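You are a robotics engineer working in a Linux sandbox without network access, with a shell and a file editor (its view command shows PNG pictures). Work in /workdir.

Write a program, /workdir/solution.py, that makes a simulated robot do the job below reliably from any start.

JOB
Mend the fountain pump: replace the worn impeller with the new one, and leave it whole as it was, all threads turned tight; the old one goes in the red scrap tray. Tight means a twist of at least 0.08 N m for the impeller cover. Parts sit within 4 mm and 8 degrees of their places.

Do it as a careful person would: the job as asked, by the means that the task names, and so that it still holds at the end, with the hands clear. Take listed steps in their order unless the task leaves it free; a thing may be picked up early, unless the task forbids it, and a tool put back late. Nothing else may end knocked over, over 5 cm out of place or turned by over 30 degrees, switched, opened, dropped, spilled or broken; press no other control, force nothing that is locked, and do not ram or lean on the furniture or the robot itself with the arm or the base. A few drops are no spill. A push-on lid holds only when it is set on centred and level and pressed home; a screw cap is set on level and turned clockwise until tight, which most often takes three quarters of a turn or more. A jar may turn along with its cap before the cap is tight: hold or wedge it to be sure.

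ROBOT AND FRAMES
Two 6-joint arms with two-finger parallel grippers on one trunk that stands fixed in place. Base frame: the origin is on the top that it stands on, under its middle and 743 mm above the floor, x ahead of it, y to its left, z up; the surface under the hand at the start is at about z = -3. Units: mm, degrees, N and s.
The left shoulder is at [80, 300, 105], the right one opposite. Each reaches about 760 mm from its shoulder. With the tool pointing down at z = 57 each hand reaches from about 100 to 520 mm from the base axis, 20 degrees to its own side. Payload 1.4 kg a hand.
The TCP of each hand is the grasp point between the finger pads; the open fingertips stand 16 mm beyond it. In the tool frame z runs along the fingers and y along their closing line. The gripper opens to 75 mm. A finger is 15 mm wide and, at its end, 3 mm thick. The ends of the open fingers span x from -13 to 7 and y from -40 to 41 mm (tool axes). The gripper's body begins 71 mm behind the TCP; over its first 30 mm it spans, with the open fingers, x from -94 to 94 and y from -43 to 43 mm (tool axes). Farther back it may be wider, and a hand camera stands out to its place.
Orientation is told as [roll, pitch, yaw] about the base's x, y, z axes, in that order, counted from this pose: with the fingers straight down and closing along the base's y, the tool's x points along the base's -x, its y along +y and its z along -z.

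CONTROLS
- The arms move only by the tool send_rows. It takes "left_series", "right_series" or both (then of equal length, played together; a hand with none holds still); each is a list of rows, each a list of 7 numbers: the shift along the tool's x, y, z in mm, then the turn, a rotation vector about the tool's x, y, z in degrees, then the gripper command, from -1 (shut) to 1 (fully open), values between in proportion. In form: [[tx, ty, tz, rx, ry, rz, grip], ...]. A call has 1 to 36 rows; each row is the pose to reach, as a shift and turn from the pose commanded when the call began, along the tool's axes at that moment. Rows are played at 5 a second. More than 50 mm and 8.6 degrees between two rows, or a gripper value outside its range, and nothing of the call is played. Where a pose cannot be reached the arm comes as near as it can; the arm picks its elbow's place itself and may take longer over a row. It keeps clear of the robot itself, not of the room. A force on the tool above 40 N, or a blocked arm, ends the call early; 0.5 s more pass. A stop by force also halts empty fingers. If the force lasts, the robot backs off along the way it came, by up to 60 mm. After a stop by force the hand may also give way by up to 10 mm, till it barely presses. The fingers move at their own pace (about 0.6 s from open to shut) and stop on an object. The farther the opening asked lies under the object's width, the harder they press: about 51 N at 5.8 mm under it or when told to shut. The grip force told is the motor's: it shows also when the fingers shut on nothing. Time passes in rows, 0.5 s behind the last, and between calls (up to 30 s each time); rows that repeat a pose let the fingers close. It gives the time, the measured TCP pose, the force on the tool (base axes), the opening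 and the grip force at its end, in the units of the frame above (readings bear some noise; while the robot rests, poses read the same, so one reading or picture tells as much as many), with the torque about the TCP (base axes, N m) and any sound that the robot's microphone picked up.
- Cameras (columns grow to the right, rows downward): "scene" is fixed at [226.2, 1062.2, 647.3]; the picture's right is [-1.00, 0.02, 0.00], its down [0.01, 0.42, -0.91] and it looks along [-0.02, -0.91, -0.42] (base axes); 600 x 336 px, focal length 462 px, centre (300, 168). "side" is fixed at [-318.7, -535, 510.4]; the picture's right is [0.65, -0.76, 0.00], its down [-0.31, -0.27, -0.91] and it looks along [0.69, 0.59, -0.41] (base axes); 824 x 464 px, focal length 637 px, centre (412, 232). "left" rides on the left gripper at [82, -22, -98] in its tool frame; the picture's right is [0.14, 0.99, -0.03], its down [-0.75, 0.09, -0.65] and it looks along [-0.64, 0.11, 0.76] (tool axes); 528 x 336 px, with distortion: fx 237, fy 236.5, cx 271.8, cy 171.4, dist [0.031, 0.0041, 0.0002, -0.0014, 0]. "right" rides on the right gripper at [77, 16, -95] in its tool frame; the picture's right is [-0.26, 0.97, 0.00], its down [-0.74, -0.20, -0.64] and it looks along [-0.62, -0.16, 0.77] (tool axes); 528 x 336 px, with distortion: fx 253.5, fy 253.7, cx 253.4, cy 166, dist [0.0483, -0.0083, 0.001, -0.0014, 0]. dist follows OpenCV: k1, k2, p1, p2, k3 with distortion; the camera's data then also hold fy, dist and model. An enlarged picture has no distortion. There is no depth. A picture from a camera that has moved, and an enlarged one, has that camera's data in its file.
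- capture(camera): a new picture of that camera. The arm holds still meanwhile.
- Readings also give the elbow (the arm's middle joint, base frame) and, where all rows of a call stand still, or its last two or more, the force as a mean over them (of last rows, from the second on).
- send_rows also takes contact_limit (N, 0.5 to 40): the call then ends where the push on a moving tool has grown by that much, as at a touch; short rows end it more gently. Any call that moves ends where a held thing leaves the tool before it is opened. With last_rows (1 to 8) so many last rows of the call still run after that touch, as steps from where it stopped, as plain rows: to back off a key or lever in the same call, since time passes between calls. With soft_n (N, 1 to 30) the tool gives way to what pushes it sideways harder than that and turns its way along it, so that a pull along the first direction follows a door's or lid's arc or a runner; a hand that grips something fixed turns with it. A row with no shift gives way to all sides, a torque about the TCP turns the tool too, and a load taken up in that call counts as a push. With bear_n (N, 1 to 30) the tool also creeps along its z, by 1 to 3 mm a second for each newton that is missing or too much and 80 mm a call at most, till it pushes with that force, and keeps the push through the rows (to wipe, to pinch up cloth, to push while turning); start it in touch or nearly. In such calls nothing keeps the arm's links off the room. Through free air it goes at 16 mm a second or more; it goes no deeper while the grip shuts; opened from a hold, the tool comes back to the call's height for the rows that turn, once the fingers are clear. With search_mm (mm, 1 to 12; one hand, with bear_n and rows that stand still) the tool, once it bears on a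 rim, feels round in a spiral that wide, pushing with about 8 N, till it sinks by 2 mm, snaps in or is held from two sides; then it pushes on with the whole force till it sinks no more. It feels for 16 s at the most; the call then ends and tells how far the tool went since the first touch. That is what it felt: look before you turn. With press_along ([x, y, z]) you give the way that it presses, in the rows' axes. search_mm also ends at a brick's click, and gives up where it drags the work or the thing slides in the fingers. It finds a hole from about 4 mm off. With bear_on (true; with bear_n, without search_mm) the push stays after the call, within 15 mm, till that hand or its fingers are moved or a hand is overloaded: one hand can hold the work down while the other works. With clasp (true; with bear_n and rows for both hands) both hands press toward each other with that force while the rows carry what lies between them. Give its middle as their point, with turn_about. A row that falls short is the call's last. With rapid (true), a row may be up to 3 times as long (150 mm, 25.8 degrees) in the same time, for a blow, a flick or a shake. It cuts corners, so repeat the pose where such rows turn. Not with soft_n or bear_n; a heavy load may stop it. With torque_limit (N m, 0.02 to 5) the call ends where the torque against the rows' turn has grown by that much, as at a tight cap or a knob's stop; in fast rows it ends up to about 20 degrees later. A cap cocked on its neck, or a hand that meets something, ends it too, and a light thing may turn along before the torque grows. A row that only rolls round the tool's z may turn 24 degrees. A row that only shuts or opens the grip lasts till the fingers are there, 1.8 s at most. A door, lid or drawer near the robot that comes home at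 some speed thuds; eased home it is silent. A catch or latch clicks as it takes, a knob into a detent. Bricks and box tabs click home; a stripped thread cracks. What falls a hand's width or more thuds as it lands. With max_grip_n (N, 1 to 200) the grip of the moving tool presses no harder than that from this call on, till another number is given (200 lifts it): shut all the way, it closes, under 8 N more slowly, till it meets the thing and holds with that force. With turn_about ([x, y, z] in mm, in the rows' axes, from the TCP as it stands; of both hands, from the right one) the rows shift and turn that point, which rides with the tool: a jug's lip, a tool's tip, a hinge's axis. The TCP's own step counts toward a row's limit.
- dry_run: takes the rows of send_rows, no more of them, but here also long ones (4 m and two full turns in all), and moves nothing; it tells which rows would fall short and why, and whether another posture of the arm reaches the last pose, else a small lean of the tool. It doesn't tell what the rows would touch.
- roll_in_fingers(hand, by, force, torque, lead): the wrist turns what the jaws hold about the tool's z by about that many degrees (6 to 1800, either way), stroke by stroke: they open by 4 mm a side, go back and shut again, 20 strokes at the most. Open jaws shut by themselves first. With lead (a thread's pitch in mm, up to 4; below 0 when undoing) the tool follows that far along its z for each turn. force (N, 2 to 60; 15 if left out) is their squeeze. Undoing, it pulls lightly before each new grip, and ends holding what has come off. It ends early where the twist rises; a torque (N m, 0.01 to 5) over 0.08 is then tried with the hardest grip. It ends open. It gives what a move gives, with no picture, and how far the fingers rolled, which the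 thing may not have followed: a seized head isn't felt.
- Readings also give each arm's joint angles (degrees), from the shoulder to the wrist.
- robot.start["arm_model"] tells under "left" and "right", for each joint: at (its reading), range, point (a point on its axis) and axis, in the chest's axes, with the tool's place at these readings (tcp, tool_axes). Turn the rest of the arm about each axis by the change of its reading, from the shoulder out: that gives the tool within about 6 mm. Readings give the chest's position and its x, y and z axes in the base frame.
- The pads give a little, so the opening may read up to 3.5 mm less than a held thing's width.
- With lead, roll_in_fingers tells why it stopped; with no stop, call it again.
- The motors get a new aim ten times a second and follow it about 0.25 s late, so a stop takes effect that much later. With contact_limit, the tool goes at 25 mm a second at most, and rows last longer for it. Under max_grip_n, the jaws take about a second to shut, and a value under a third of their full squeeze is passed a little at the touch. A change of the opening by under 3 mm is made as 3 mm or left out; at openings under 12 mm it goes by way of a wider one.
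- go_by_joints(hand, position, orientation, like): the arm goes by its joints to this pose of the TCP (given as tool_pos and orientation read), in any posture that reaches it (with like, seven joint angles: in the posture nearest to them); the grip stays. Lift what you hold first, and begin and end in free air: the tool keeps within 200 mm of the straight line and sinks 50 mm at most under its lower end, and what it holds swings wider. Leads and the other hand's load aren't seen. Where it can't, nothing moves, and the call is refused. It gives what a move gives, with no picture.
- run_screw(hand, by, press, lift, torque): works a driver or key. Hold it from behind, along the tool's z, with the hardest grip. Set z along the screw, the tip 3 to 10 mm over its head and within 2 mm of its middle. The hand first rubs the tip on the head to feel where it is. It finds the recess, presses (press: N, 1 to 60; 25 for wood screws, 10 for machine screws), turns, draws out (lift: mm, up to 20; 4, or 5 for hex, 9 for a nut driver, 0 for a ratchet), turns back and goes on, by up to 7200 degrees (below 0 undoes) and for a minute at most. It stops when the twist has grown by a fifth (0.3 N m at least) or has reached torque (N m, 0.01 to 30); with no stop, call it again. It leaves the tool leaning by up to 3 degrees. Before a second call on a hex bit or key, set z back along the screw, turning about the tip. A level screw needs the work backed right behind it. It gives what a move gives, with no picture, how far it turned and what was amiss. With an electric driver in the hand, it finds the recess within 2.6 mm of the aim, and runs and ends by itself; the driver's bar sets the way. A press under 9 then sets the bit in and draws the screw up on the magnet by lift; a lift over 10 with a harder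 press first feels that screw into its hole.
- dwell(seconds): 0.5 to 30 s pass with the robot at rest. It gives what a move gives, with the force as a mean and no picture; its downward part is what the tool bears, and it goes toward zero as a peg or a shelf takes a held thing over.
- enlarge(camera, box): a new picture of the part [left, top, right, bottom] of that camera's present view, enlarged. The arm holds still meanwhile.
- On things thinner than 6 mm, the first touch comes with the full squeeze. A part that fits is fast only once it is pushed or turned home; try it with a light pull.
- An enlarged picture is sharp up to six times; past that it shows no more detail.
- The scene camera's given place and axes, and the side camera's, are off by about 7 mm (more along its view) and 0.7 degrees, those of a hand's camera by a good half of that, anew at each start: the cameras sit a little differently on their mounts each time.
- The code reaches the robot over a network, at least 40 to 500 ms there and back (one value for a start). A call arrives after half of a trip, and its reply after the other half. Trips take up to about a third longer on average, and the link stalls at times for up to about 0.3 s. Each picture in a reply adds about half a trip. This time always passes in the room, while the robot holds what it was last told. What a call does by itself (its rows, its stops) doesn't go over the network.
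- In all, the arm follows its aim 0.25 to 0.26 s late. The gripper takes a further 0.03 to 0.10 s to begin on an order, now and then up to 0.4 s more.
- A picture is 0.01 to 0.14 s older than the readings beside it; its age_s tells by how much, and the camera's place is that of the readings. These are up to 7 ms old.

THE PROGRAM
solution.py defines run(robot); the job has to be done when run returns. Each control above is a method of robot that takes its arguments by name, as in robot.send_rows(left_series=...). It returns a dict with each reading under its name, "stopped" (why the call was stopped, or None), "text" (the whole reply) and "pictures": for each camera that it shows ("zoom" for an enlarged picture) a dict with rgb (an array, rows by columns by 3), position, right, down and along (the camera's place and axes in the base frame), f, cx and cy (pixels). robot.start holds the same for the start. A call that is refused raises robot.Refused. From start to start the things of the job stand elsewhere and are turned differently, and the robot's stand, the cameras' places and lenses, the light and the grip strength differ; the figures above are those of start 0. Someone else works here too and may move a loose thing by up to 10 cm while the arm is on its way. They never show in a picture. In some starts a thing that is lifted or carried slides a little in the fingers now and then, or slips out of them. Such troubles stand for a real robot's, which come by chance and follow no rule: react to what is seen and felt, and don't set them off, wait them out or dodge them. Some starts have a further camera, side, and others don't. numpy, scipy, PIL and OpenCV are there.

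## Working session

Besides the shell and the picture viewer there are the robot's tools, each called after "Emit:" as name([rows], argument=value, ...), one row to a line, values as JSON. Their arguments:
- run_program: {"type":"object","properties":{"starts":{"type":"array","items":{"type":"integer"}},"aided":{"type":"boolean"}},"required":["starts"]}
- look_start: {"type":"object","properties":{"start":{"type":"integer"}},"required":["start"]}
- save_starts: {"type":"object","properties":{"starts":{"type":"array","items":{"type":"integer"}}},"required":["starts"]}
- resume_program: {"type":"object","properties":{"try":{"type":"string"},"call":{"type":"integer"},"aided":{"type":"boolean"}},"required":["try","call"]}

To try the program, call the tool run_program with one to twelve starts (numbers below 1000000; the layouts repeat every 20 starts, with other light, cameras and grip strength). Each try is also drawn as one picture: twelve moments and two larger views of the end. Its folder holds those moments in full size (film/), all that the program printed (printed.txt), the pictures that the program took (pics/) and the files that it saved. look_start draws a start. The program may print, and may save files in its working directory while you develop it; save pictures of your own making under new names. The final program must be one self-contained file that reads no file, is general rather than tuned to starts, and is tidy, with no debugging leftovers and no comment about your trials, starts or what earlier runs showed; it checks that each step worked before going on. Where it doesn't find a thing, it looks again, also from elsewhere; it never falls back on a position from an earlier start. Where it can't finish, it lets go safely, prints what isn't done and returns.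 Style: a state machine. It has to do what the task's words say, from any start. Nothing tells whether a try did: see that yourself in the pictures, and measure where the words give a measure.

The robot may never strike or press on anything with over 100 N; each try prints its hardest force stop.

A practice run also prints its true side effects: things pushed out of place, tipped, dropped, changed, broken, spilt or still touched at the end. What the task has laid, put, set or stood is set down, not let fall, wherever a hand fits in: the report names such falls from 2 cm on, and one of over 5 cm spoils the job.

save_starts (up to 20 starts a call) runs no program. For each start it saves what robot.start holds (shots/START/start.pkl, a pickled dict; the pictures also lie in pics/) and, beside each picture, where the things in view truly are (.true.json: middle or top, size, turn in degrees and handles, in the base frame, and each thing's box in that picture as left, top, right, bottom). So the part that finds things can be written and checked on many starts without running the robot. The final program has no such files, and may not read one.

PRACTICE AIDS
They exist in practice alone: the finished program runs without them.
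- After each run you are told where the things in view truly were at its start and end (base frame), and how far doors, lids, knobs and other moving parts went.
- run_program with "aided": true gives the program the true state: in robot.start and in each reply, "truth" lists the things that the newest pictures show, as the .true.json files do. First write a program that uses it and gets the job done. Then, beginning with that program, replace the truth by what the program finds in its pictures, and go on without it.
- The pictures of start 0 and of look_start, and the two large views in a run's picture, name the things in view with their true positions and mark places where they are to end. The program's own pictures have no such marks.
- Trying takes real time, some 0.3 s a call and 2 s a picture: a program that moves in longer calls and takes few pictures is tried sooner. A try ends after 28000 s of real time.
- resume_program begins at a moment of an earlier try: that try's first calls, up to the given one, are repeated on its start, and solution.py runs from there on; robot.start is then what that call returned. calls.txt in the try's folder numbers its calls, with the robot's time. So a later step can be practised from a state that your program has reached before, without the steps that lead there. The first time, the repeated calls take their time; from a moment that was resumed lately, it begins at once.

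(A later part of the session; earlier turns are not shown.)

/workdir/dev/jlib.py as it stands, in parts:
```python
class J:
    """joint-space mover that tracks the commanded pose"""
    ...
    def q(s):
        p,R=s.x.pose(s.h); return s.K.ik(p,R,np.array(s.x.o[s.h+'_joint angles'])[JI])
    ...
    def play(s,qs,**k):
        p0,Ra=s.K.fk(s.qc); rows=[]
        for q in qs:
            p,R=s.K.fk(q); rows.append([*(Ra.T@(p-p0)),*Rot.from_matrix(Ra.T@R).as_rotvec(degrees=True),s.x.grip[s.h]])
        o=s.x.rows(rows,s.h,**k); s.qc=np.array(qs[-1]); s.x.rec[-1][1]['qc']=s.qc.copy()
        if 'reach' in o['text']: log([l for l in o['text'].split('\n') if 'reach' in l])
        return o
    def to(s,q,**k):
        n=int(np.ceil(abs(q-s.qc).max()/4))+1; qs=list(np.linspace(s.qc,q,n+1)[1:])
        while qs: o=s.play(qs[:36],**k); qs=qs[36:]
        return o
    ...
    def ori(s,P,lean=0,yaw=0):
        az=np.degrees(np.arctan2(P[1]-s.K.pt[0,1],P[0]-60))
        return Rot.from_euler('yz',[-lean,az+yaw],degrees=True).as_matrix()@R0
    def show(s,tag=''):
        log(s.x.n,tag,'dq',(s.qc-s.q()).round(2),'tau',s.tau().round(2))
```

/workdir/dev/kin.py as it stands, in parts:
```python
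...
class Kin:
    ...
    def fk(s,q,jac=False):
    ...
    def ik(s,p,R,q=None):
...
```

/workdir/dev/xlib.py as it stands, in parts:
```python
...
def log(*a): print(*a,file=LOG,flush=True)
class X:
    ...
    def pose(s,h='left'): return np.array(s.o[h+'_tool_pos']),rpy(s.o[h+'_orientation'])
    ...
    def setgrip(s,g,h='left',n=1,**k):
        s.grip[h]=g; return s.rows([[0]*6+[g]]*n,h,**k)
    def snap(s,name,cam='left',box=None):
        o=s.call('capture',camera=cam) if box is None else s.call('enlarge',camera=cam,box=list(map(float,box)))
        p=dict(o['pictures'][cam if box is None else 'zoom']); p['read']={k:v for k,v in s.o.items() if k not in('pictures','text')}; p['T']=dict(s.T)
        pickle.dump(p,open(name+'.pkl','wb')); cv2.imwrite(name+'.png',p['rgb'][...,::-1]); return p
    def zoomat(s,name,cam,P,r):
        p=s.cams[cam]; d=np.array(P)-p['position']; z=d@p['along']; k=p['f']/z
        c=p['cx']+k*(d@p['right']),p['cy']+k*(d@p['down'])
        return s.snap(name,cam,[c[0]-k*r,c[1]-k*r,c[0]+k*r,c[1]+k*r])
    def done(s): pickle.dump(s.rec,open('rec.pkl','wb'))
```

Emit:
run_program(starts=[4,24], aided=true)

```text
start 4: the program ran to its end; ended at 292 s after 291 calls; force stops 0; side effects: none; picture: runs/005_start4/film.png
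truly, at the start (base frame, mm): new impeller middle [252.0, 349.0, 20.0], turned -149.0 degrees; foam ring middle [278.0, 79.0, 109.0], turned -94.0 degrees; impeller cover middle [278.0, 79.0, 90.0], turned -94.0 degrees; strainer cage middle [278.0, 79.0, 96.0], turned -94.0 degrees; red scrap tray top [271.0, -234.0, -1.0], turned -98.0 degrees; scrap tray middle [271.0, -234.0, 9.0], turned -98.0 degrees; pump leaflet middle [587.0, 169.0, 127.0], turned -102.0 degrees; pump motor middle [275.0, 44.0, 43.0], turned -94.0 degrees
truly, at the end (base frame, mm): new impeller middle [252.0, 349.0, 20.0], turned -149.0 degrees; foam ring middle [278.0, 79.0, 109.0], turned -94.0 degrees; impeller cover middle [278.0, 79.0, 90.0], turned -94.0 degrees; strainer cage middle [278.0, 79.0, 96.0], turned -94.0 degrees; red scrap tray top [271.0, -234.0, -1.0], turned -98.0 degrees; pump motor middle [275.0, 44.0, 43.0], turned -94.0 degrees; scrap tray middle [271.0, -234.0, 9.0], turned -98.0 degrees; pump leaflet middle [587.0, 169.0, 127.0], turned -102.0 degrees

start 24: the program ran to its end; ended at 282 s after 291 calls; force stops 0; side effects: none; picture: runs/005_start24/film.png
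truly, at the start (base frame, mm): new impeller middle [252.0, 349.0, 20.0], turned -149.0 degrees; foam ring middle [278.0, 79.0, 109.0], turned -94.0 degrees; impeller cover middle [278.0, 79.0, 90.0], turned -94.0 degrees; strainer cage middle [278.0, 79.0, 96.0], turned -94.0 degrees; red scrap tray top [271.0, -234.0, -1.0], turned -98.0 degrees; scrap tray middle [271.0, -234.0, 9.0], turned -98.0 degrees; pump leaflet middle [587.0, 169.0, 127.0], turned -102.0 degrees; pump motor middle [275.0, 44.0, 43.0], turned -94.0 degrees
truly, at the end (base frame, mm): new impeller middle [252.0, 349.0, 20.0], turned -149.0 degrees; foam ring middle [278.0, 79.0, 109.0], turned -94.0 degrees; impeller cover middle [278.0, 79.0, 90.0], turned -94.0 degrees; strainer cage middle [278.0, 79.0, 96.0], turned -94.0 degrees; red scrap tray top [271.0, -234.0, -1.0], turned -98.0 degrees; pump motor middle [275.0, 44.0, 43.0], turned -94.0 degrees; scrap tray middle [271.0, -234.0, 9.0], turned -98.0 degrees; pump leaflet middle [587.0, 169.0, 127.0], turned -102.0 degrees
```

```bash
cd /workdir; ls runs; cat runs/005*/log.txt; python3 -c "import matplotlib"
```

```text
002_start3
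002_start4
003_start4
004_start4
005_start24
005_start4
1  dq [ 0.24 -0.73  1.04 -0.91  0.46 -0.39] tau [ 0.18  0.79  2.04  1.13 -0.01 -0.06]
2  dq [ 0.39  0.78  0.6  -0.88  0.71  0.56] tau [ 0.16  0.77  0.73 -0.05 -0.04  0.09]
2  t 6.0 p [259.9, 97.8, 177.0] o [-0.5, -20.5, -45.6] F [0.3, 0.9, 3.1] M [0.01, 0.11, -0.08] w 75.1 0.1  
1  dq [ 0.43 -0.38  0.51 -0.62  0.69 -0.31] tau [ 0.06  0.72  1.75  0.92  0.1  -0.11]
2  dq [ 0.13  0.87  0.46 -0.63  0.69  0.51] tau [ 0.1   0.86  0.8  -0.09  0.01  0.05]
2  t 6.2 p [259.3, 96.6, 176.9] o [-0.5, -20.7, -45.8] F [0.0, 0.8, 3.5] M [0.02, 0.13, -0.06] w 75.0 0.1  Traceback (most recent call last):
  File "<string>", line 1, in <module>
    import matplotlib
ModuleNotFoundError: No module named 'matplotlib'
```

```bash
cd /workdir; cat > dev/plot.py <<'E'
import numpy as np, cv2
COL=[(200,0,0),(0,0,220),(0,150,0),(0,150,200),(180,0,180),(0,0,0)]
def plot(series,title='',w=400,h=280,line=True):
    im=np.full((h,w,3),255,np.uint8)
    xs=np.concatenate([s[0] for s in series]); ys=np.concatenate([s[1] for s in series])
    x0,x1,y0,y1=xs.min(),xs.max()+1e-9,ys.min(),ys.max()+1e-9
    for k,(x,y) in enumerate(series):
        P=np.c_[10+(np.array(x)-x0)/(x1-x0)*(w-20),h-10-(np.array(y)-y0)/(y1-y0)*(h-35)].astype(np.int32)
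        if line: cv2.polylines(im,[P],False,COL[k%6],1,cv2.LINE_AA)
        for p in P: cv2.circle(im,tuple(map(int,p)),2,COL[k%6],-1)
    cv2.putText(im,f'{title} x {x0:.2f}..{x1:.2f} y {y0:.2f}..{y1:.2f}',(4,14),0,.45,(0,0,0),1,cv2.LINE_AA)
    cv2.rectangle(im,(0,0),(w-1,h-1),(128,128,128)); return im
def grid(ims,n,fn='/workdir/pics/m.png',size=None):
    if size: ims=[cv2.resize(i,size,interpolation=cv2.INTER_AREA) for i in ims]
    h=max(i.shape[0] for i in ims); w=max(i.shape[1] for i in ims)
    W=np.zeros((h*((len(ims)+n-1)//n),w*n,3),np.uint8)
    for k,i in enumerate(ims): W[k//n*h:k//n*h+i.shape[0],k%n*w:k%n*w+i.shape[1]]=i
    cv2.imwrite(fn,W)
if __name__=='__main__':
    import sys
    n=int(sys.argv[1]); ims=[]
    for f in sys.argv[2:]:
        i=cv2.imread(f); i=cv2.resize(i,(528,int(528*i.shape[0]/i.shape[1])),interpolation=cv2.INTER_AREA)
        cv2.putText(i,'/'.join(f.split('/')[-2:]),(4,14),0,.45,(0,255,255),1,cv2.LINE_AA); ims.append(i)
    grid(ims,n)
E
cat > dev/t2.py <<'E'
import pickle,sys; sys.path.insert(0,'dev')
from kin import *; from plot import *
R0=np.diag([-1.,1,-1])
def rpy(o): return Rot.from_euler('xyz',o,degrees=True).as_matrix()@R0
S=[[] for _ in range(12)]
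for run in ('005_start4','005_start24'):
    rec=pickle.load(open(f'runs/{run}/rec.pkl','rb')); K=Kin(rec[0][1],'left')
    for a in range(6):
        qc=[];q=[];T=[]
        for tag,o in rec:
            if o.get('a')==a:
                qq=K.ik(np.array(o['left_tool_pos']),rpy(o['left_orientation']),o['qc']); Jm=K.fk(qq,True)[2]
                qc.append(o['qc'][a]); q.append(qq[a]); T.append(-(Jm[:3].T@o['left_wrist_force']*180/np.pi/1000+Jm[3:].T@o['left_wrist_torque'])[a])
        S[a].append((np.array(qc)-qc[0],np.array(q)-qc[0])); S[a+6].append((np.array(qc)-q,T))
grid([plot(s,f'j{i%6}') for i,s in enumerate(S)],3)
E
python3 dev/t2.py
```

```text
(no output)
```

View /workdir/pics/m.png

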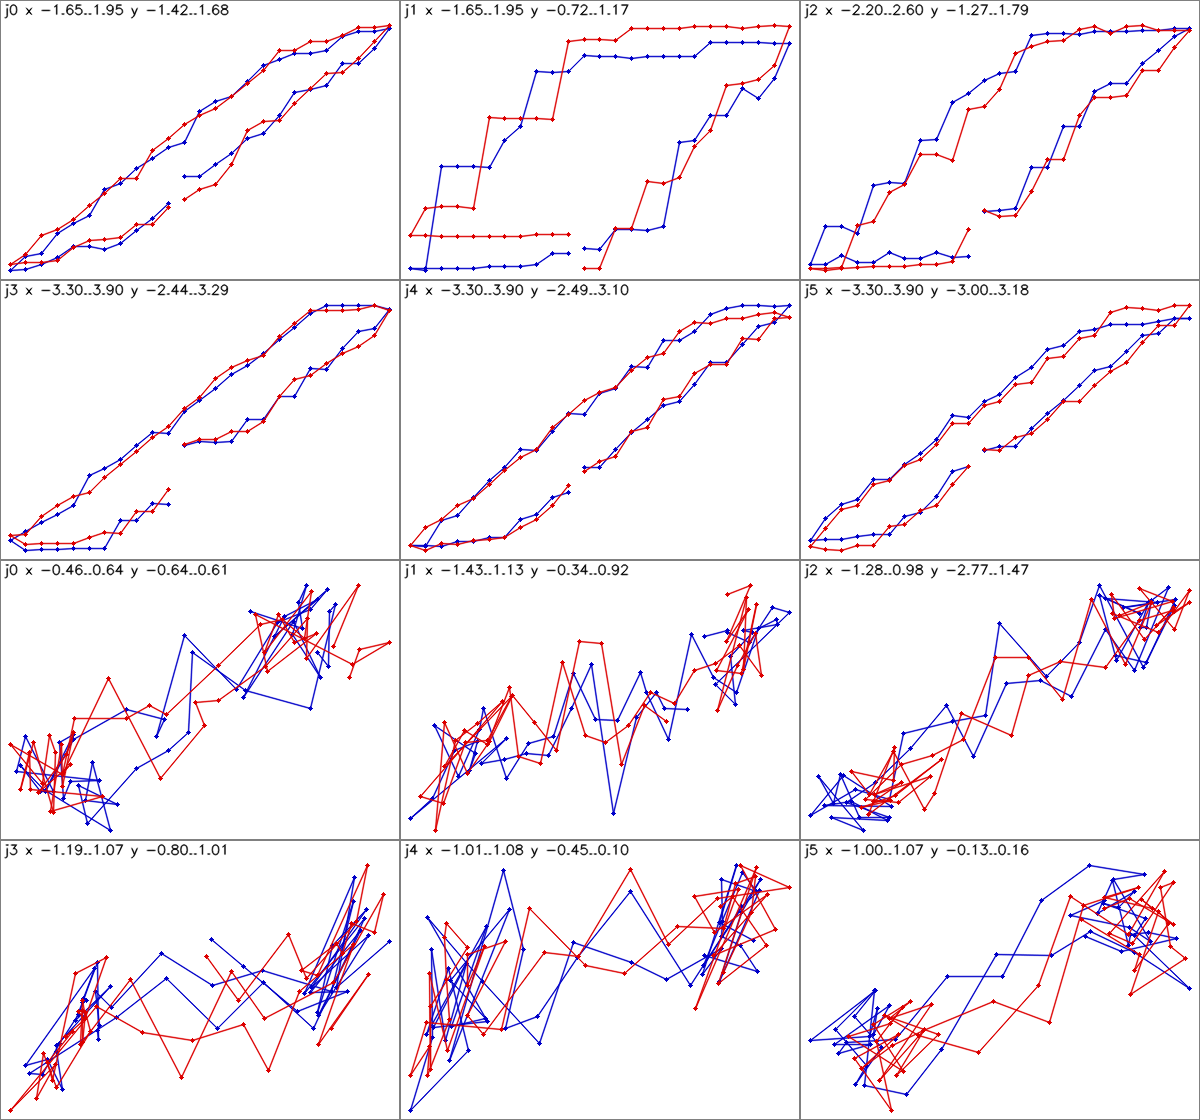

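```bash
cd /workdir
python3 dev/plot.py 2 runs/005*/a0.png
```

```text
(no output)
```

View /workdir/pics/m.png

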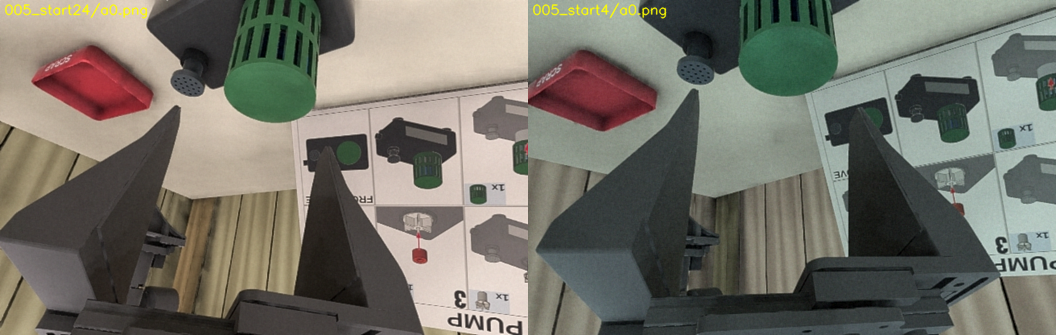

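```bash
cd /workdir; cat >> dev/jlib.py <<'E'
    def ok(s,q,m=2): return q is not None and (q>s.K.lim[:,0]+m).all() and (q<s.K.lim[:,1]-m).all()
    def lookq(s,T,d,lean,yaw=0,al=22):
        Rt=s.ori(T,lean,yaw); al=np.radians(al)
        P=T-Rt@(np.array([80,0,-97])+d*np.array([-np.sin(al),0,np.cos(al)]))
        return s.K.ik(P,Rt),P
E
cat > dev/e3.py <<'E'
def run(robot):
    x=X(robot); x.cams=robot.start['pictures']; j=J(x)
    c=np.array(x.T['strainer cage']['centre']); m=np.array(x.T['pump motor']['centre'])
    for cam in ('scene','side'):
        if cam in x.cams: x.zoomat('f_'+cam,cam,m+[0,0,20],100)
    P=np.array([300,295,200.]); j.to(j.K.ik(P,j.ori(P,20))); j.show()
    T=(c+m)/2
    for d,lean,yaw in [(300,30,0),(300,15,0),(260,35,0),(240,20,0),(240,20,40),(240,20,-40),(220,10,0),(220,10,70),(220,10,-70),(200,40,0)]:
        q,P=j.lookq(T,d,lean,yaw)
        if j.ok(q) and (P[2]>165 or np.hypot(*(P-c)[:2])>80):
            j.to(q); x.snap(f'h_{d}_{lean}_{yaw}',box=[0,0,528,336]); x.show()
        else: log('skip',d,lean,yaw,q,P)
    x.done()
E
cat dev/xlib.py dev/kin.py dev/jlib.py dev/e3.py > solution.py
```

```text
(no output)
```

Emit:
run_program(starts=[4,8,13], aided=true)

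```text
start 4: the program ran to its end; ended at 41 s after 20 calls; force stops 0; side effects: none; picture: runs/006_start4/film.png
truly, at the start (base frame, mm): new impeller middle [252.0, 349.0, 20.0], turned -149.0 degrees; foam ring middle [278.0, 79.0, 109.0], turned -94.0 degrees; impeller cover middle [278.0, 79.0, 90.0], turned -94.0 degrees; strainer cage middle [278.0, 79.0, 96.0], turned -94.0 degrees; red scrap tray top [271.0, -234.0, -1.0], turned -98.0 degrees; scrap tray middle [271.0, -234.0, 9.0], turned -98.0 degrees; pump leaflet middle [587.0, 169.0, 127.0], turned -102.0 degrees; pump motor middle [275.0, 44.0, 43.0], turned -94.0 degrees
truly, at the end (base frame, mm): new impeller middle [252.0, 349.0, 20.0], turned -149.0 degrees; foam ring middle [278.0, 79.0, 109.0], turned -94.0 degrees; impeller cover middle [278.0, 79.0, 90.0], turned -94.0 degrees; strainer cage middle [278.0, 79.0, 96.0], turned -94.0 degrees; red scrap tray top [271.0, -234.0, -1.0], turned -98.0 degrees; pump motor middle [275.0, 44.0, 43.0], turned -94.0 degrees; scrap tray middle [271.0, -234.0, 9.0], turned -98.0 degrees; pump leaflet middle [587.0, 169.0, 127.0], turned -102.0 degrees

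start 8: the program ran to its end; ended at 23 s after 15 calls; force stops 0; side effects: none; picture: runs/006_start8/film.png
truly, at the start (base frame, mm): new impeller middle [240.0, 138.0, 21.0], turned -1.0 degrees; foam ring middle [297.0, 3.0, 110.0], turned -77.0 degrees; impeller cover middle [297.0, 3.0, 91.0], turned -77.0 degrees; strainer cage middle [297.0, 3.0, 97.0], turned -77.0 degrees; red scrap tray top [348.0, -252.0, 0.0], turned -86.0 degrees; scrap tray middle [348.0, -252.0, 10.0], turned -86.0 degrees; pump motor middle [305.0, -31.0, 44.0], turned -77.0 degrees; pump leaflet middle [600.0, -62.0, 129.0], turned -76.0 degrees
truly, at the end (base frame, mm): new impeller middle [240.0, 138.0, 21.0], turned -1.0 degrees; foam ring middle [297.0, 3.0, 110.0], turned -77.0 degrees; impeller cover middle [297.0, 3.0, 91.0], turned -77.0 degrees; strainer cage middle [297.0, 3.0, 97.0], turned -77.0 degrees; red scrap tray top [348.0, -252.0, 0.0], turned -86.0 degrees; scrap tray middle [348.0, -252.0, 10.0], turned -86.0 degrees; pump motor middle [305.0, -31.0, 44.0], turned -77.0 degrees; pump leaflet middle [600.0, -62.0, 129.0], turned -76.0 degrees

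start 13: the program ran to its end; ended at 22 s after 15 calls; force stops 0; side effects: none; picture: runs/006_start13/film.png
truly, at the start (base frame, mm): new impeller middle [365.0, -68.0, 19.0], turned -173.0 degrees; foam ring middle [292.0, 50.0, 108.0], turned -98.0 degrees; impeller cover middle [292.0, 50.0, 88.0], turned -98.0 degrees; strainer cage middle [292.0, 50.0, 94.0], turned -98.0 degrees; red scrap tray top [298.0, -222.0, -2.0], turned -110.0 degrees; scrap tray middle [298.0, -222.0, 8.0], turned -110.0 degrees; pump motor middle [287.0, 15.0, 42.0], turned -98.0 degrees; pump leaflet middle [577.0, -32.0, 126.0], turned -88.0 degrees
truly, at the end (base frame, mm): new impeller middle [365.0, -68.0, 19.0], turned -173.0 degrees; foam ring middle [292.0, 50.0, 108.0], turned -98.0 degrees; impeller cover middle [292.0, 50.0, 88.0], turned -98.0 degrees; strainer cage middle [292.0, 50.0, 94.0], turned -98.0 degrees; red scrap tray top [298.0, -222.0, -2.0], turned -110.0 degrees; pump motor middle [287.0, 15.0, 42.0], turned -98.0 degrees; scrap tray middle [298.0, -222.0, 8.0], turned -110.0 degrees; pump leaflet middle [577.0, -32.0, 126.0], turned -88.0 degrees
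```

```bash
cd /workdir; grep skip runs/006*/log.txt | cut -c1-60; python3 dev/plot.py 3 runs/006_start8/[fh]_*.png
```

```text
runs/006_start13/log.txt:skip 300 15 0 [4.93761668e+01 1.575
runs/006_start13/log.txt:skip 220 10 70 [50.36522871 18.0024
runs/006_start13/log.txt:skip 220 10 -70 [ 48.38225073  18.0
runs/006_start13/log.txt:skip 200 40 0 [ 4.93781692e+01 -2.0
runs/006_start4/log.txt:skip 300 15 0 [ 4.77715930e+01 -4.79
runs/006_start4/log.txt:skip 200 40 0 [ 4.77731018e+01 -2.78
runs/006_start8/log.txt:skip 300 15 0 [5.25027317e+01 1.1964
runs/006_start8/log.txt:skip 220 10 70 [53.37626559 30.21346
runs/006_start8/log.txt:skip 220 10 -70 [ 51.62029095  30.19
runs/006_start8/log.txt:skip 200 40 0 [ 5.25039020e+01 -1.08
```

View /workdir/pics/m.png

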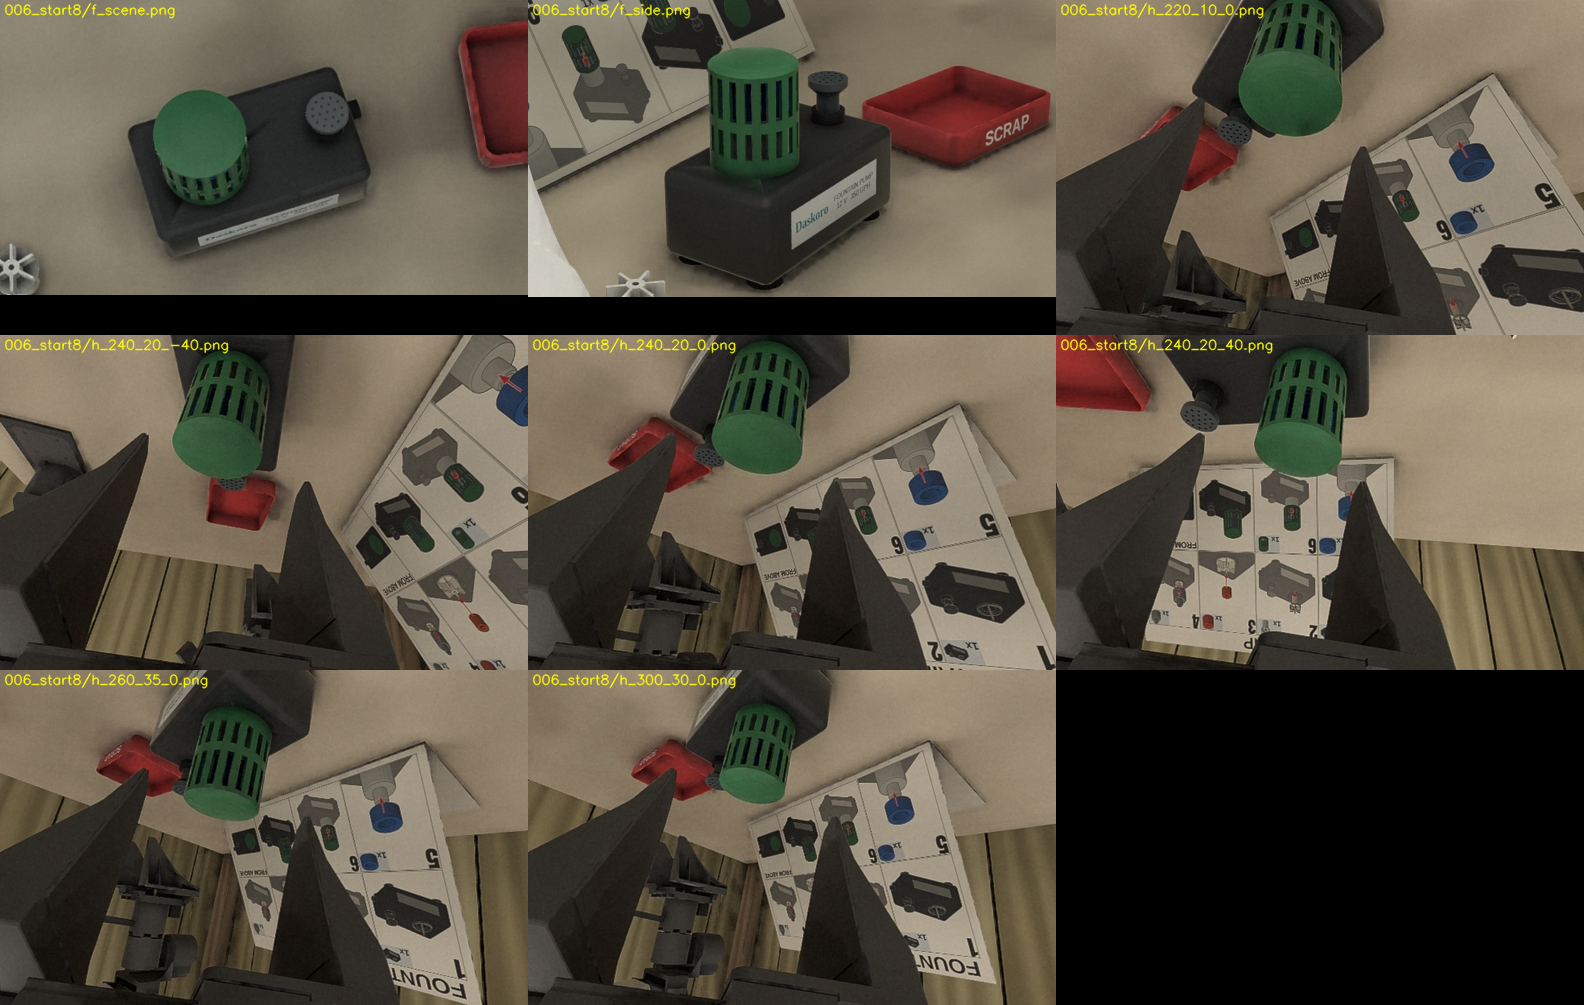

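```bash
cd /workdir; cat > dev/vis.py <<'E'
import numpy as np, cv2
from scipy.spatial.transform import Rotation as Rot
def unit(v): return v/np.linalg.norm(v,axis=-1,keepdims=True)
class View:
    def __init__(s,p):
        s.rgb=p['rgb']; s.C=np.array(p['position'],float); s.R=Rot.from_matrix(np.array([p['right'],p['down'],p['along']]).T).as_matrix()
        s.f=np.array([p['f'],p.get('fy',p['f'])]); s.c=np.array([p['cx'],p['cy']])-.5
        s.img=cv2.GaussianBlur(s.rgb.astype(np.float32),(0,0),.9)
    def proj(s,P):
        d=(P-s.C)@s.R; return s.c+s.f*d[...,:2]/d[...,2:]
    def ray(s,uv): return unit(s.R@np.r_[(np.array(uv)-s.c)/s.f,1])
    def sample(s,uv,img=None):
        uv=uv.astype(np.float32); sh=uv.shape[:-1]; u=uv.reshape(sh[0],-1,2)
        o=cv2.remap(s.img if img is None else img,u[...,0],u[...,1],cv2.INTER_LINEAR,borderMode=cv2.BORDER_REPLICATE)
        return o.reshape(*sh,-1)
    def inside(s,uv,m=2):
        h,w=s.rgb.shape[:2]; return (uv[...,0]>m)&(uv[...,0]<w-1-m)&(uv[...,1]>m)&(uv[...,1]<h-1-m)
def hidden(P,E,solids,eps=.15):
    D=E-P; out=np.zeros(len(P),bool)
    for r,z0,z1,*c in solids:
        Q=P[:,:2]-(c if c else 0)
        a=(z0+eps-P[:,2])/D[:,2]; b=(z1-eps-P[:,2])/D[:,2]
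        lo=np.maximum(np.minimum(a,b),0); hi=np.minimum(np.maximum(a,b),1)
        t=np.clip(-(Q*D[:,:2]).sum(1)/(D[:,:2]**2).sum(1),lo,hi)
        out|=(hi>lo)&(np.linalg.norm(Q+t[:,None]*D[:,:2],axis=1)<r-eps)
    return out
def outline(sh,E,step=1.5):
    P=[];T=[];G=[]
    for r,z,*c in sh.get('rings',[]):
        a=np.linspace(0,2*np.pi,max(16,int(2*np.pi*r/step)),endpoint=False)
        P.append(np.c_[r*np.cos(a),r*np.sin(a),0*a+z]+[*(c or(0,0)),0]); T.append(np.c_[-np.sin(a),np.cos(a),0*a])
    L=[]
    for r,z0,z1,*c in sh.get('walls',[]):
        c=np.array(c or(0,0)); e=E[:2]-c; az=np.arctan2(e[1],e[0]); d=np.arccos(min(1,r/np.hypot(*e)))
        for sg in(1,-1):
            xy=c+r*np.array([np.cos(az+sg*d),np.sin(az+sg*d)]); L.append(([*xy,z0],[*xy,z1])[::sg])
    for A,B in L+list(sh.get('lines',[])):
        A=np.array(A,float);B=np.array(B,float); n=max(2,int(np.linalg.norm(B-A)/step)); t=(np.arange(n)+.5)/n
        P.append(A+t[:,None]*(B-A)); T.append(np.tile(unit(B-A),(n,1)))
    G=np.concatenate([np.full(len(p),i) for i,p in enumerate(P)]); P=np.vstack(P); T=np.vstack(T); k=~hidden(P,E,sh.get('solids',[]))
    return P[k],T[k],G[k]
def place(v,sh,p,R,step=1.5,mask=None):
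    P,T,G=outline(sh,R.T@(v.C-p),step); P=P@R.T+p; T=T@R.T
    uv=v.proj(P); t=unit(v.proj(P+.1*T)-uv); k=v.inside(uv)
    if mask is not None: k&=mask(P,uv)
    return P[k],uv[k],np.c_[t[k,1],-t[k,0]],G[k]
def measure(v,uv,n,rad):
    s=np.arange(-rad-1,rad+1.01,.5); t=np.c_[-n[:,1],n[:,0]]
    pr=sum(v.sample(uv[:,None]+s[None,:,None]*n[:,None]+k*t[:,None]) for k in(-1.5,0,1.5))/3
    d=pr[:,2:]-pr[:,:-2]; g=np.linalg.norm(d,axis=2); s=s[1:-1]
    rel=g/(pr[:,1:-1].mean(2)+25)
    pk=(g[:,1:-1]>=g[:,2:])&(g[:,1:-1]>g[:,:-2])
    sc=np.where(pk,np.minimum(rel[:,1:-1],.12)*np.exp(-.5*(s[1:-1]/(.6*rad))**2),0)
    i=sc.argmax(1)+1; a=np.arange(len(uv)); l,m,r=g[a,i-1],g[a,i],g[a,i+1]
    off=s[i]+.25*(l-r)/np.minimum(l-2*m+r,-1e-6)
    ok=sc.max(1)>0
    return np.where(ok,off,0),ok*np.clip((rel[a,i]-.015)/.05,0,1)
def jac(v,P,n,p):
    d=(P-v.C)@v.R; g=np.c_[n*v.f/d[:,2:],-(n*v.f*d[:,:2]).sum(1)/d[:,2]**2]@v.R.T
    return np.c_[g,np.cross(P-p,g)*np.pi/180]
def refine(v,sh,p,R,sig=(20,20,20,5,5,1),rads=(10,8,6,4,3,3,2,2),step=1.5,mask=None):
    p=np.array(p,float); tot=np.zeros(6); Pi=np.diag(1/np.array(sig,float)**2)
    for rad in rads:
        P,uv,n,G=place(v,sh,p,R,step,mask); off,w0=measure(v,uv,n,rad); Jm=jac(v,P,n,p); x=np.zeros(6)
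        for c in (1,.7,.5,.35):
            w=w0/(1+((off-Jm@x)/(c*rad*.6))**2)**2/(rad/2)**2
            H=Jm.T@(Jm*w[:,None])+Pi; x=np.linalg.solve(H,Jm.T@(w*off)-Pi@tot)
        tot+=x; p=p+x[:3]; R=Rot.from_rotvec(x[3:],degrees=True).as_matrix()@R
    res=off-Jm@x
    return p,R,dict(q=float(np.mean(w0*(abs(res)<1))),res=res,G=G,w=w0,cov=np.linalg.inv(H),P=P,uv=uv,n=n,off=off,J=Jm)
def draw(v,items,k=2,step=1.5):
    im=cv2.resize(np.clip(v.rgb[...,::-1]*(200/np.percentile(v.rgb,97)),0,255).astype(np.uint8),None,fx=k,fy=k,interpolation=cv2.INTER_CUBIC)
    for (sh,p,R),col in zip(items,[(0,0,255),(0,255,255),(255,0,255),(255,255,0)]):
        for u in place(v,sh,np.array(p,float),R,step)[1]: cv2.circle(im,tuple(int(round(a*16)) for a in (u+.5)*k-.5),12,col,-1,cv2.LINE_AA,4)
    return im
CAGE=dict(rings=[(29,0),(29,66)],walls=[(29,0,66)],solids=[(29,0,66)])
def green(v):
    i=v.img+4; return (np.log(i[...,1]/i[...,0])>.4)&(np.log(i[...,1]/i[...,2])>.15)
def by_blob(v,m,sh,p,R):
    m=cv2.morphologyEx(m.astype(np.uint8),cv2.MORPH_OPEN,np.ones((3,3)))
    n,lab,st,ce=cv2.connectedComponentsWithStats(m); i=1+st[1:,4].argmax()
    M=cv2.moments(cv2.convexHull(np.argwhere(lab==i)[:,::-1].astype(np.float32)))
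    p=np.array(p,float)
    for it in range(5):
        P=outline(sh,R.T@(v.C-p))[0]@R.T+p; N=cv2.moments(cv2.convexHull(v.proj(P).astype(np.float32)))
        d=np.linalg.norm(P.mean(0)-v.C)
        p=p+d*(v.ray([M['m10']/M['m00'],M['m01']/M['m00']])*np.sqrt(N['m00']/M['m00'])-v.ray([N['m10']/N['m00'],N['m01']/N['m00']]))
    return p
E
cat > dev/t3.py <<'E'
import pickle,sys,glob; sys.path.insert(0,'dev')
from vis import *; from plot import *
np.set_printoptions(precision=2,suppress=True,linewidth=160)
ims=[]
for f in sorted(glob.glob('runs/006*/[fh]_*.pkl')):
    d=pickle.load(open(f,'rb')); v=View(d); t=d['T']['strainer cage']; p0=np.array([*t['centre'][:2],t['foot_top_z'][0]])
    p=by_blob(v,green(v),CAGE,p0,np.eye(3))
    p,R,i=refine(v,CAGE,p,np.eye(3),rads=(6,6,4,4,3,3,2,2))
    az=np.arctan2(p0[1]-300,p0[0]-60); A=Rot.from_euler('z',-az).as_matrix()
    tcp=np.array(d['read']['left_tool_pos'])
    print(f[9:-4].ljust(22),'tcp err',A@(R.T@(tcp-p)+p0-tcp) if '/h_' in f else p-p0,'tilt',np.degrees(A@R[:,2])[:2],'q %.2f'%i['q'],np.array([np.median(i['res'][i['G']==g]) for g in np.unique(i['G'])]))
    if 'start8' in f and len(ims)<4: ims.append(draw(v,[(CAGE,p,R)],step=3)[:400,250:800])
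grid(ims,2)
E
python3 dev/t3.py
```

```text
start13/f_scene        tcp err [  49.53  -19.33 -141.48] tilt [-3.24 -1.32] q 0.23 [ 0.08 -0.27  0.23 -0.53]
start13/f_side         tcp err [-1.7  -3.6  -3.93] tilt [-3.31  1.77] q 0.77 [-0.16 -0.08  0.31  0.69]
start13/h_220_10_0     tcp err [ 0.26 -3.57 -5.96] tilt [0.82 0.37] q 0.84 [-0.06 -0.01  1.11  0.13]
start13/h_240_20_-40   tcp err [ 3.   -7.54 -5.26] tilt [-1.51  1.51] q 0.77 [-0.08 -0.06  1.09  0.61]
start13/h_240_20_0     tcp err [ 5.95 -2.35 -4.4 ] tilt [-1.56 -0.19] q 0.77 [-0.19 -0.    0.02  0.52]
start13/h_240_20_40    tcp err [ 4.87  1.08 -3.58] tilt [-0.72 -1.58] q 0.78 [-0.16 -0.04  0.23  0.62]
start13/h_260_35_0     tcp err [ 0.77 -2.85  0.94] tilt [-1.26  0.08] q 0.82 [-0.04 -0.06 -0.02 -0.04]
start13/h_300_30_0     tcp err [ 8.12 -2.64  0.35] tilt [-2.5   0.18] q 0.92 [-0.33 -0.05  0.32  0.62]
start4/f_scene         tcp err [ 1.28 19.48 11.41] tilt [ 2.65 -1.13] q 0.86 [ 0.05 -0.01 -0.41 -0.  ]
start4/f_side          tcp err [ 7.05 -7.77 -8.63] tilt [-0.56  0.96] q 0.74 [-0.29 -0.02  1.12  0.53]
start4/h_220_10_-70    tcp err [ 0.88 21.52 30.41] tilt [-1.61 -2.08] q 0.15 [-0.08 -0.08  0.37  0.08]
start4/h_220_10_0      tcp err [-10.59 -12.73  23.47] tilt [1.93 1.23] q 0.45 [-0.04 -0.12 -0.01  0.05]
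start4/h_220_10_70     tcp err [ 5.64 -7.93  3.16] tilt [2.92 2.05] q 0.83 [-0.03 -0.    0.18  0.11]
start4/h_240_20_-40    tcp err [ 2.02  0.74 14.55] tilt [-0.25 -0.11] q 0.57 [ 0.1  -0.   -0.24  0.05]
start4/h_240_20_0      tcp err [-10.73  -5.03  27.18] tilt [-0.1  -3.06] q 0.61 [-0.01 -0.03 -0.02 -0.01]
start4/h_240_20_40     tcp err [ 9.41 -6.22  6.9 ] tilt [ 1.64 -0.22] q 0.75 [-0.13 -0.01  0.42  0.69]
start4/h_260_35_0      tcp err [ -9.86 -12.63  23.65] tilt [-0.38  1.39] q 0.72 [-0.27 -0.06  0.05  0.07]
start4/h_300_30_0      tcp err [ -7.85 -13.9   28.58] tilt [-0.68  1.82] q 0.68 [-0.1  -0.14 -0.03  0.14]
start8/f_scene         tcp err [-1.23  5.6   8.24] tilt [0.22 0.02] q 0.90 [ 0.01 -0.01 -0.    0.37]
start8/f_side          tcp err [ 9.98 -3.92  2.18] tilt [-2.49  0.6 ] q 0.57 [ 0.09  0.15 -0.21 -0.09]
start8/h_220_10_0      tcp err [ 3.07  9.58 -7.04] tilt [-1.17  2.2 ] q 0.94 [ 0.07  0.02 -0.2  -0.1 ]
start8/h_240_20_-40    tcp err [ 4.53  4.03 -6.87] tilt [-1.59  2.17] q 0.95 [ 0.01 -0.    0.26  0.01]
start8/h_240_20_0      tcp err [ 3.27  9.97 -7.6 ] tilt [-1.02  2.11] q 0.89 [ 0.    0.03 -0.14  0.37]
start8/h_240_20_40     tcp err [ 3.43 14.69 -6.3 ] tilt [-2.56  0.96] q 0.80 [-0.06 -0.03  0.08  0.55]
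start8/h_260_35_0      tcp err [ 8.49 10.36 -4.02] tilt [-5.42  2.15] q 0.90 [-0.2  -0.06  0.17  0.41]
start8/h_300_30_0      tcp err [ 3.72 10.29 -8.36] tilt [-1.33  2.1 ] q 0.94 [-0.07  0.01 -0.08  0.21]
```

View /workdir/pics/m.png

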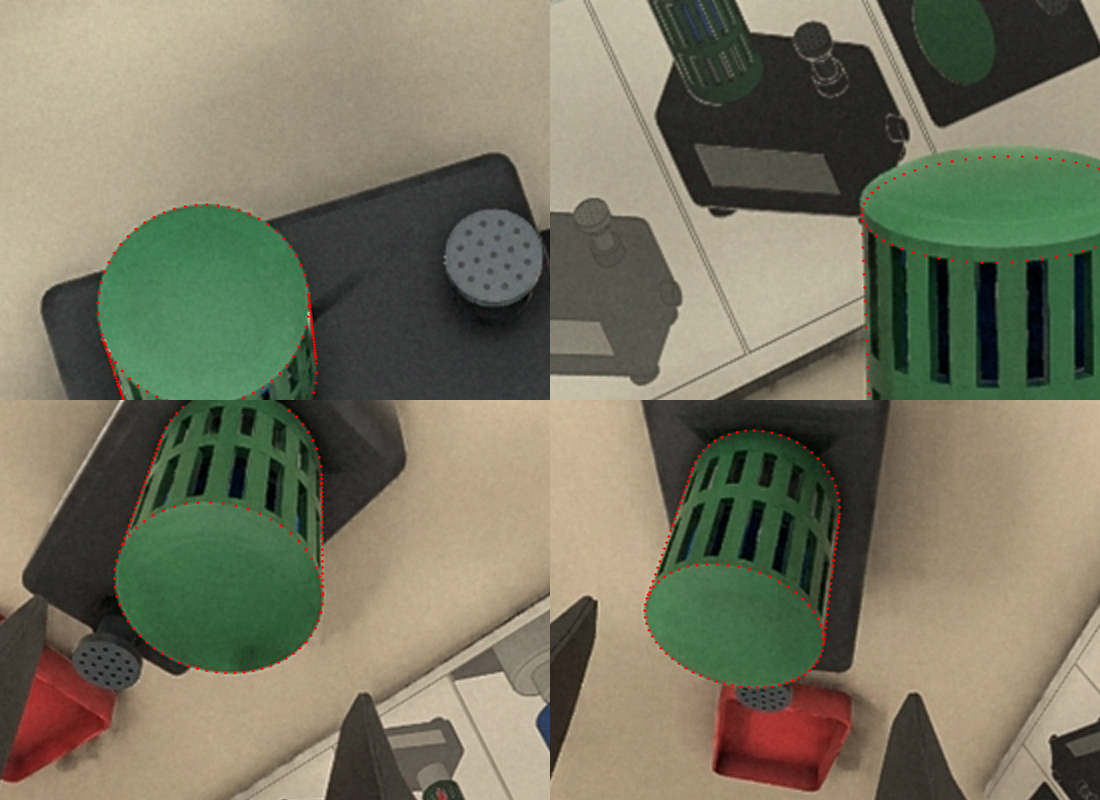

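```bash
cd /workdir
cat >> dev/jlib.py <<'E'
    D=np.array([.3,.8,.75,.75,.7,.55])
    def follow(s,qs,**k):
        prev=s.q(); lead=s.qc-prev; out=[]
        for q in qs:
            d=q-prev; lead=np.where(abs(d)>.03,np.sign(d)*s.D,lead); out.append(q+lead); prev=np.where(abs(d)>.03,q,prev)
        while out: o=s.play(out[:36],**k); out=out[36:]
        return o
    def mv(s,P,Rt=None,step=15,**k):
        p,R=s.x.pose(s.h); Rt=R if Rt is None else Rt; rv=Rot.from_matrix(Rt@R.T).as_rotvec()
        n=int(max(1,np.ceil(np.linalg.norm(P-p)/step),np.ceil(np.degrees(np.linalg.norm(rv))/4))); qs=[s.q()]
        for i in range(1,n+1): qs.append(s.K.ik(p+(P-p)*i/n,Rot.from_rotvec(rv*i/n).as_matrix()@R,qs[-1]))
        o=s.follow(qs[1:],**k); log('   err',(s.x.pose(s.h)[0]-P).round(1),(s.q()-qs[-1]).round(2)); return o
    def mvq(s,P,Rt):
        q=s.K.ik(P,Rt); assert s.ok(q,1),q
        s.follow(list(np.linspace(s.q(),q,int(abs(q-s.q()).max()/3)+3)[1:])); log('   err',(s.x.pose(s.h)[0]-P).round(1),(s.q()-q).round(2))
E
cat > dev/e4.py <<'E'
def corr(j,P,lean,yaw=0):
    P=np.array(P,float); az=np.arctan2(P[1]-300,P[0]-60); A=Rot.from_euler('z',az).as_matrix()
    Rc=Rot.from_rotvec(A@np.array([-2.1,-1.1,0]),degrees=True).as_matrix()
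    return P-A@np.array([3.3,10,-7.5]),Rc@j.ori(P,lean,yaw),Rc[:,2]
def run(robot):
    x=X(robot); x.cams=robot.start['pictures']; j=J(x)
    c=np.array(x.T['strainer cage']['centre'])
    def film(n,P,r=90):
        x.zoomat('s_'+n,'side',P,r); x.snap('h_'+n,box=[0,0,528,336]); x.show(n); log([(k,t['centre'],t['tilt'],t['yaw']) for k,t in x.T.items() if 'centre' in t and 'leaf' not in k and 'tray' not in k])
    P=np.array([300,295,200.]); j.mvq(P,j.ori(P,20))
    P,R,up=corr(j,c+[0,0,22],20)
    j.mvq(P+45*up,R); film('1',c)
    j.mv(P,R,step=8); film('2',c)
    x.setgrip(-1,max_grip_n=25); film('3',c); log(x.o['text'])
    for h in (3,6,10,15,25,75):
        j.mv(P+h*up,R,step=5); x.show(h)
    film('4',c+[0,0,40])
    Q,R2,up2=corr(j,[300,420,-4+34.5+22],20)
    j.mvq(Q+140*up2,R2); j.mv(Q+10*up2,R2); film('5',Q)
    for h in (6,3,0,-3,-6):
        j.mv(Q+h*up2,R2,step=3); x.show(h)
    x.setgrip(1); j.mv(Q+140*up2,R2); film('6',Q)
    j.mvq(P+45*up,R); film('7',c,60)
    j.mv(P+10*up,R); film('8',c,60)
    log(j.qc.tolist())
    x.done()
E
cat dev/xlib.py dev/kin.py dev/jlib.py dev/e4.py > solution.py
```

```text
(no output)
```

Emit:
run_program(starts=[8], aided=true)

```text
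start 8: the program crashed; ended at 28 s after 21 calls; force stops 0; side effects: pump cage is still touched; picture: runs/007_start8/film.png
truly, at the start (base frame, mm): new impeller middle [240.0, 138.0, 21.0], turned -1.0 degrees; foam ring middle [297.0, 3.0, 110.0], turned -77.0 degrees; impeller cover middle [297.0, 3.0, 91.0], turned -77.0 degrees; strainer cage middle [297.0, 3.0, 97.0], turned -77.0 degrees; red scrap tray top [348.0, -252.0, 0.0], turned -86.0 degrees; scrap tray middle [348.0, -252.0, 10.0], turned -86.0 degrees; pump motor middle [305.0, -31.0, 44.0], turned -77.0 degrees; pump leaflet middle [600.0, -62.0, 129.0], turned -76.0 degrees
truly, at the end (base frame, mm): new impeller middle [240.0, 138.0, 21.0], turned -1.0 degrees; foam ring middle [297.0, 3.0, 110.0], turned -77.0 degrees; impeller cover middle [297.0, 3.0, 91.0], turned -77.0 degrees; strainer cage middle [301.0, 408.0, 44.0], turned 1.0 degrees; red scrap tray top [348.0, -252.0, 0.0], turned -86.0 degrees; scrap tray middle [348.0, -252.0, 10.0], turned -86.0 degrees; pump motor middle [305.0, -31.0, 44.0], turned -77.0 degrees; pump leaflet middle [600.0, -62.0, 129.0], turned -76.0 degrees
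Traceback (most recent call last):
  File "solution.py", line 143, in run
    j.mvq(Q+140*up2,R2); j.mv(Q+10*up2,R2); film('5',Q)
                                            ~~~~^^^^^^^
  File "solution.py", line 133, in film
    x.zoomat('s_'+n,'side',P,r); x.snap('h_'+n,box=[0,0,528,336]); x.show(n); log([(k,t['centre'],t['tilt'],t['yaw']) for k,t in x.T.items() if 'centre' in t and 'leaf' not in k and 'tray' not in k])
    ~~~~~~~~^^^^^^^^^^^^^^^^^^^
  File "solution.py", line 42, in zoomat
    return s.snap(name,cam,[c[0]-k*r,c[1]-k*r,c[0]+k*r,c[1]+k*r])
           ~~~~~~^^^^^^^^^^^^^^^^^^^^^^^^^^^^^^^^^^^^^^^^^^^^^^^^
  File "solution.py", line 36, in snap
    o=s.call('capture',camera=cam) if box is None else s.call('enlarge',camera=cam,box=list(map(float,box)))
                                                       ~~~~~~^^^^^^^^^^^^^^^^^^^^^^^^^^^^^^^^^^^^^^^^^^^^^^^
  File "solution.py", line 18, in call
    return s.note(getattr(s.r,name)(**k),name)
                  ~~~~~~~~~~~~~~~~~^^^^^
Refused: -15.38737220195351 is not a number from 0 to 824
```

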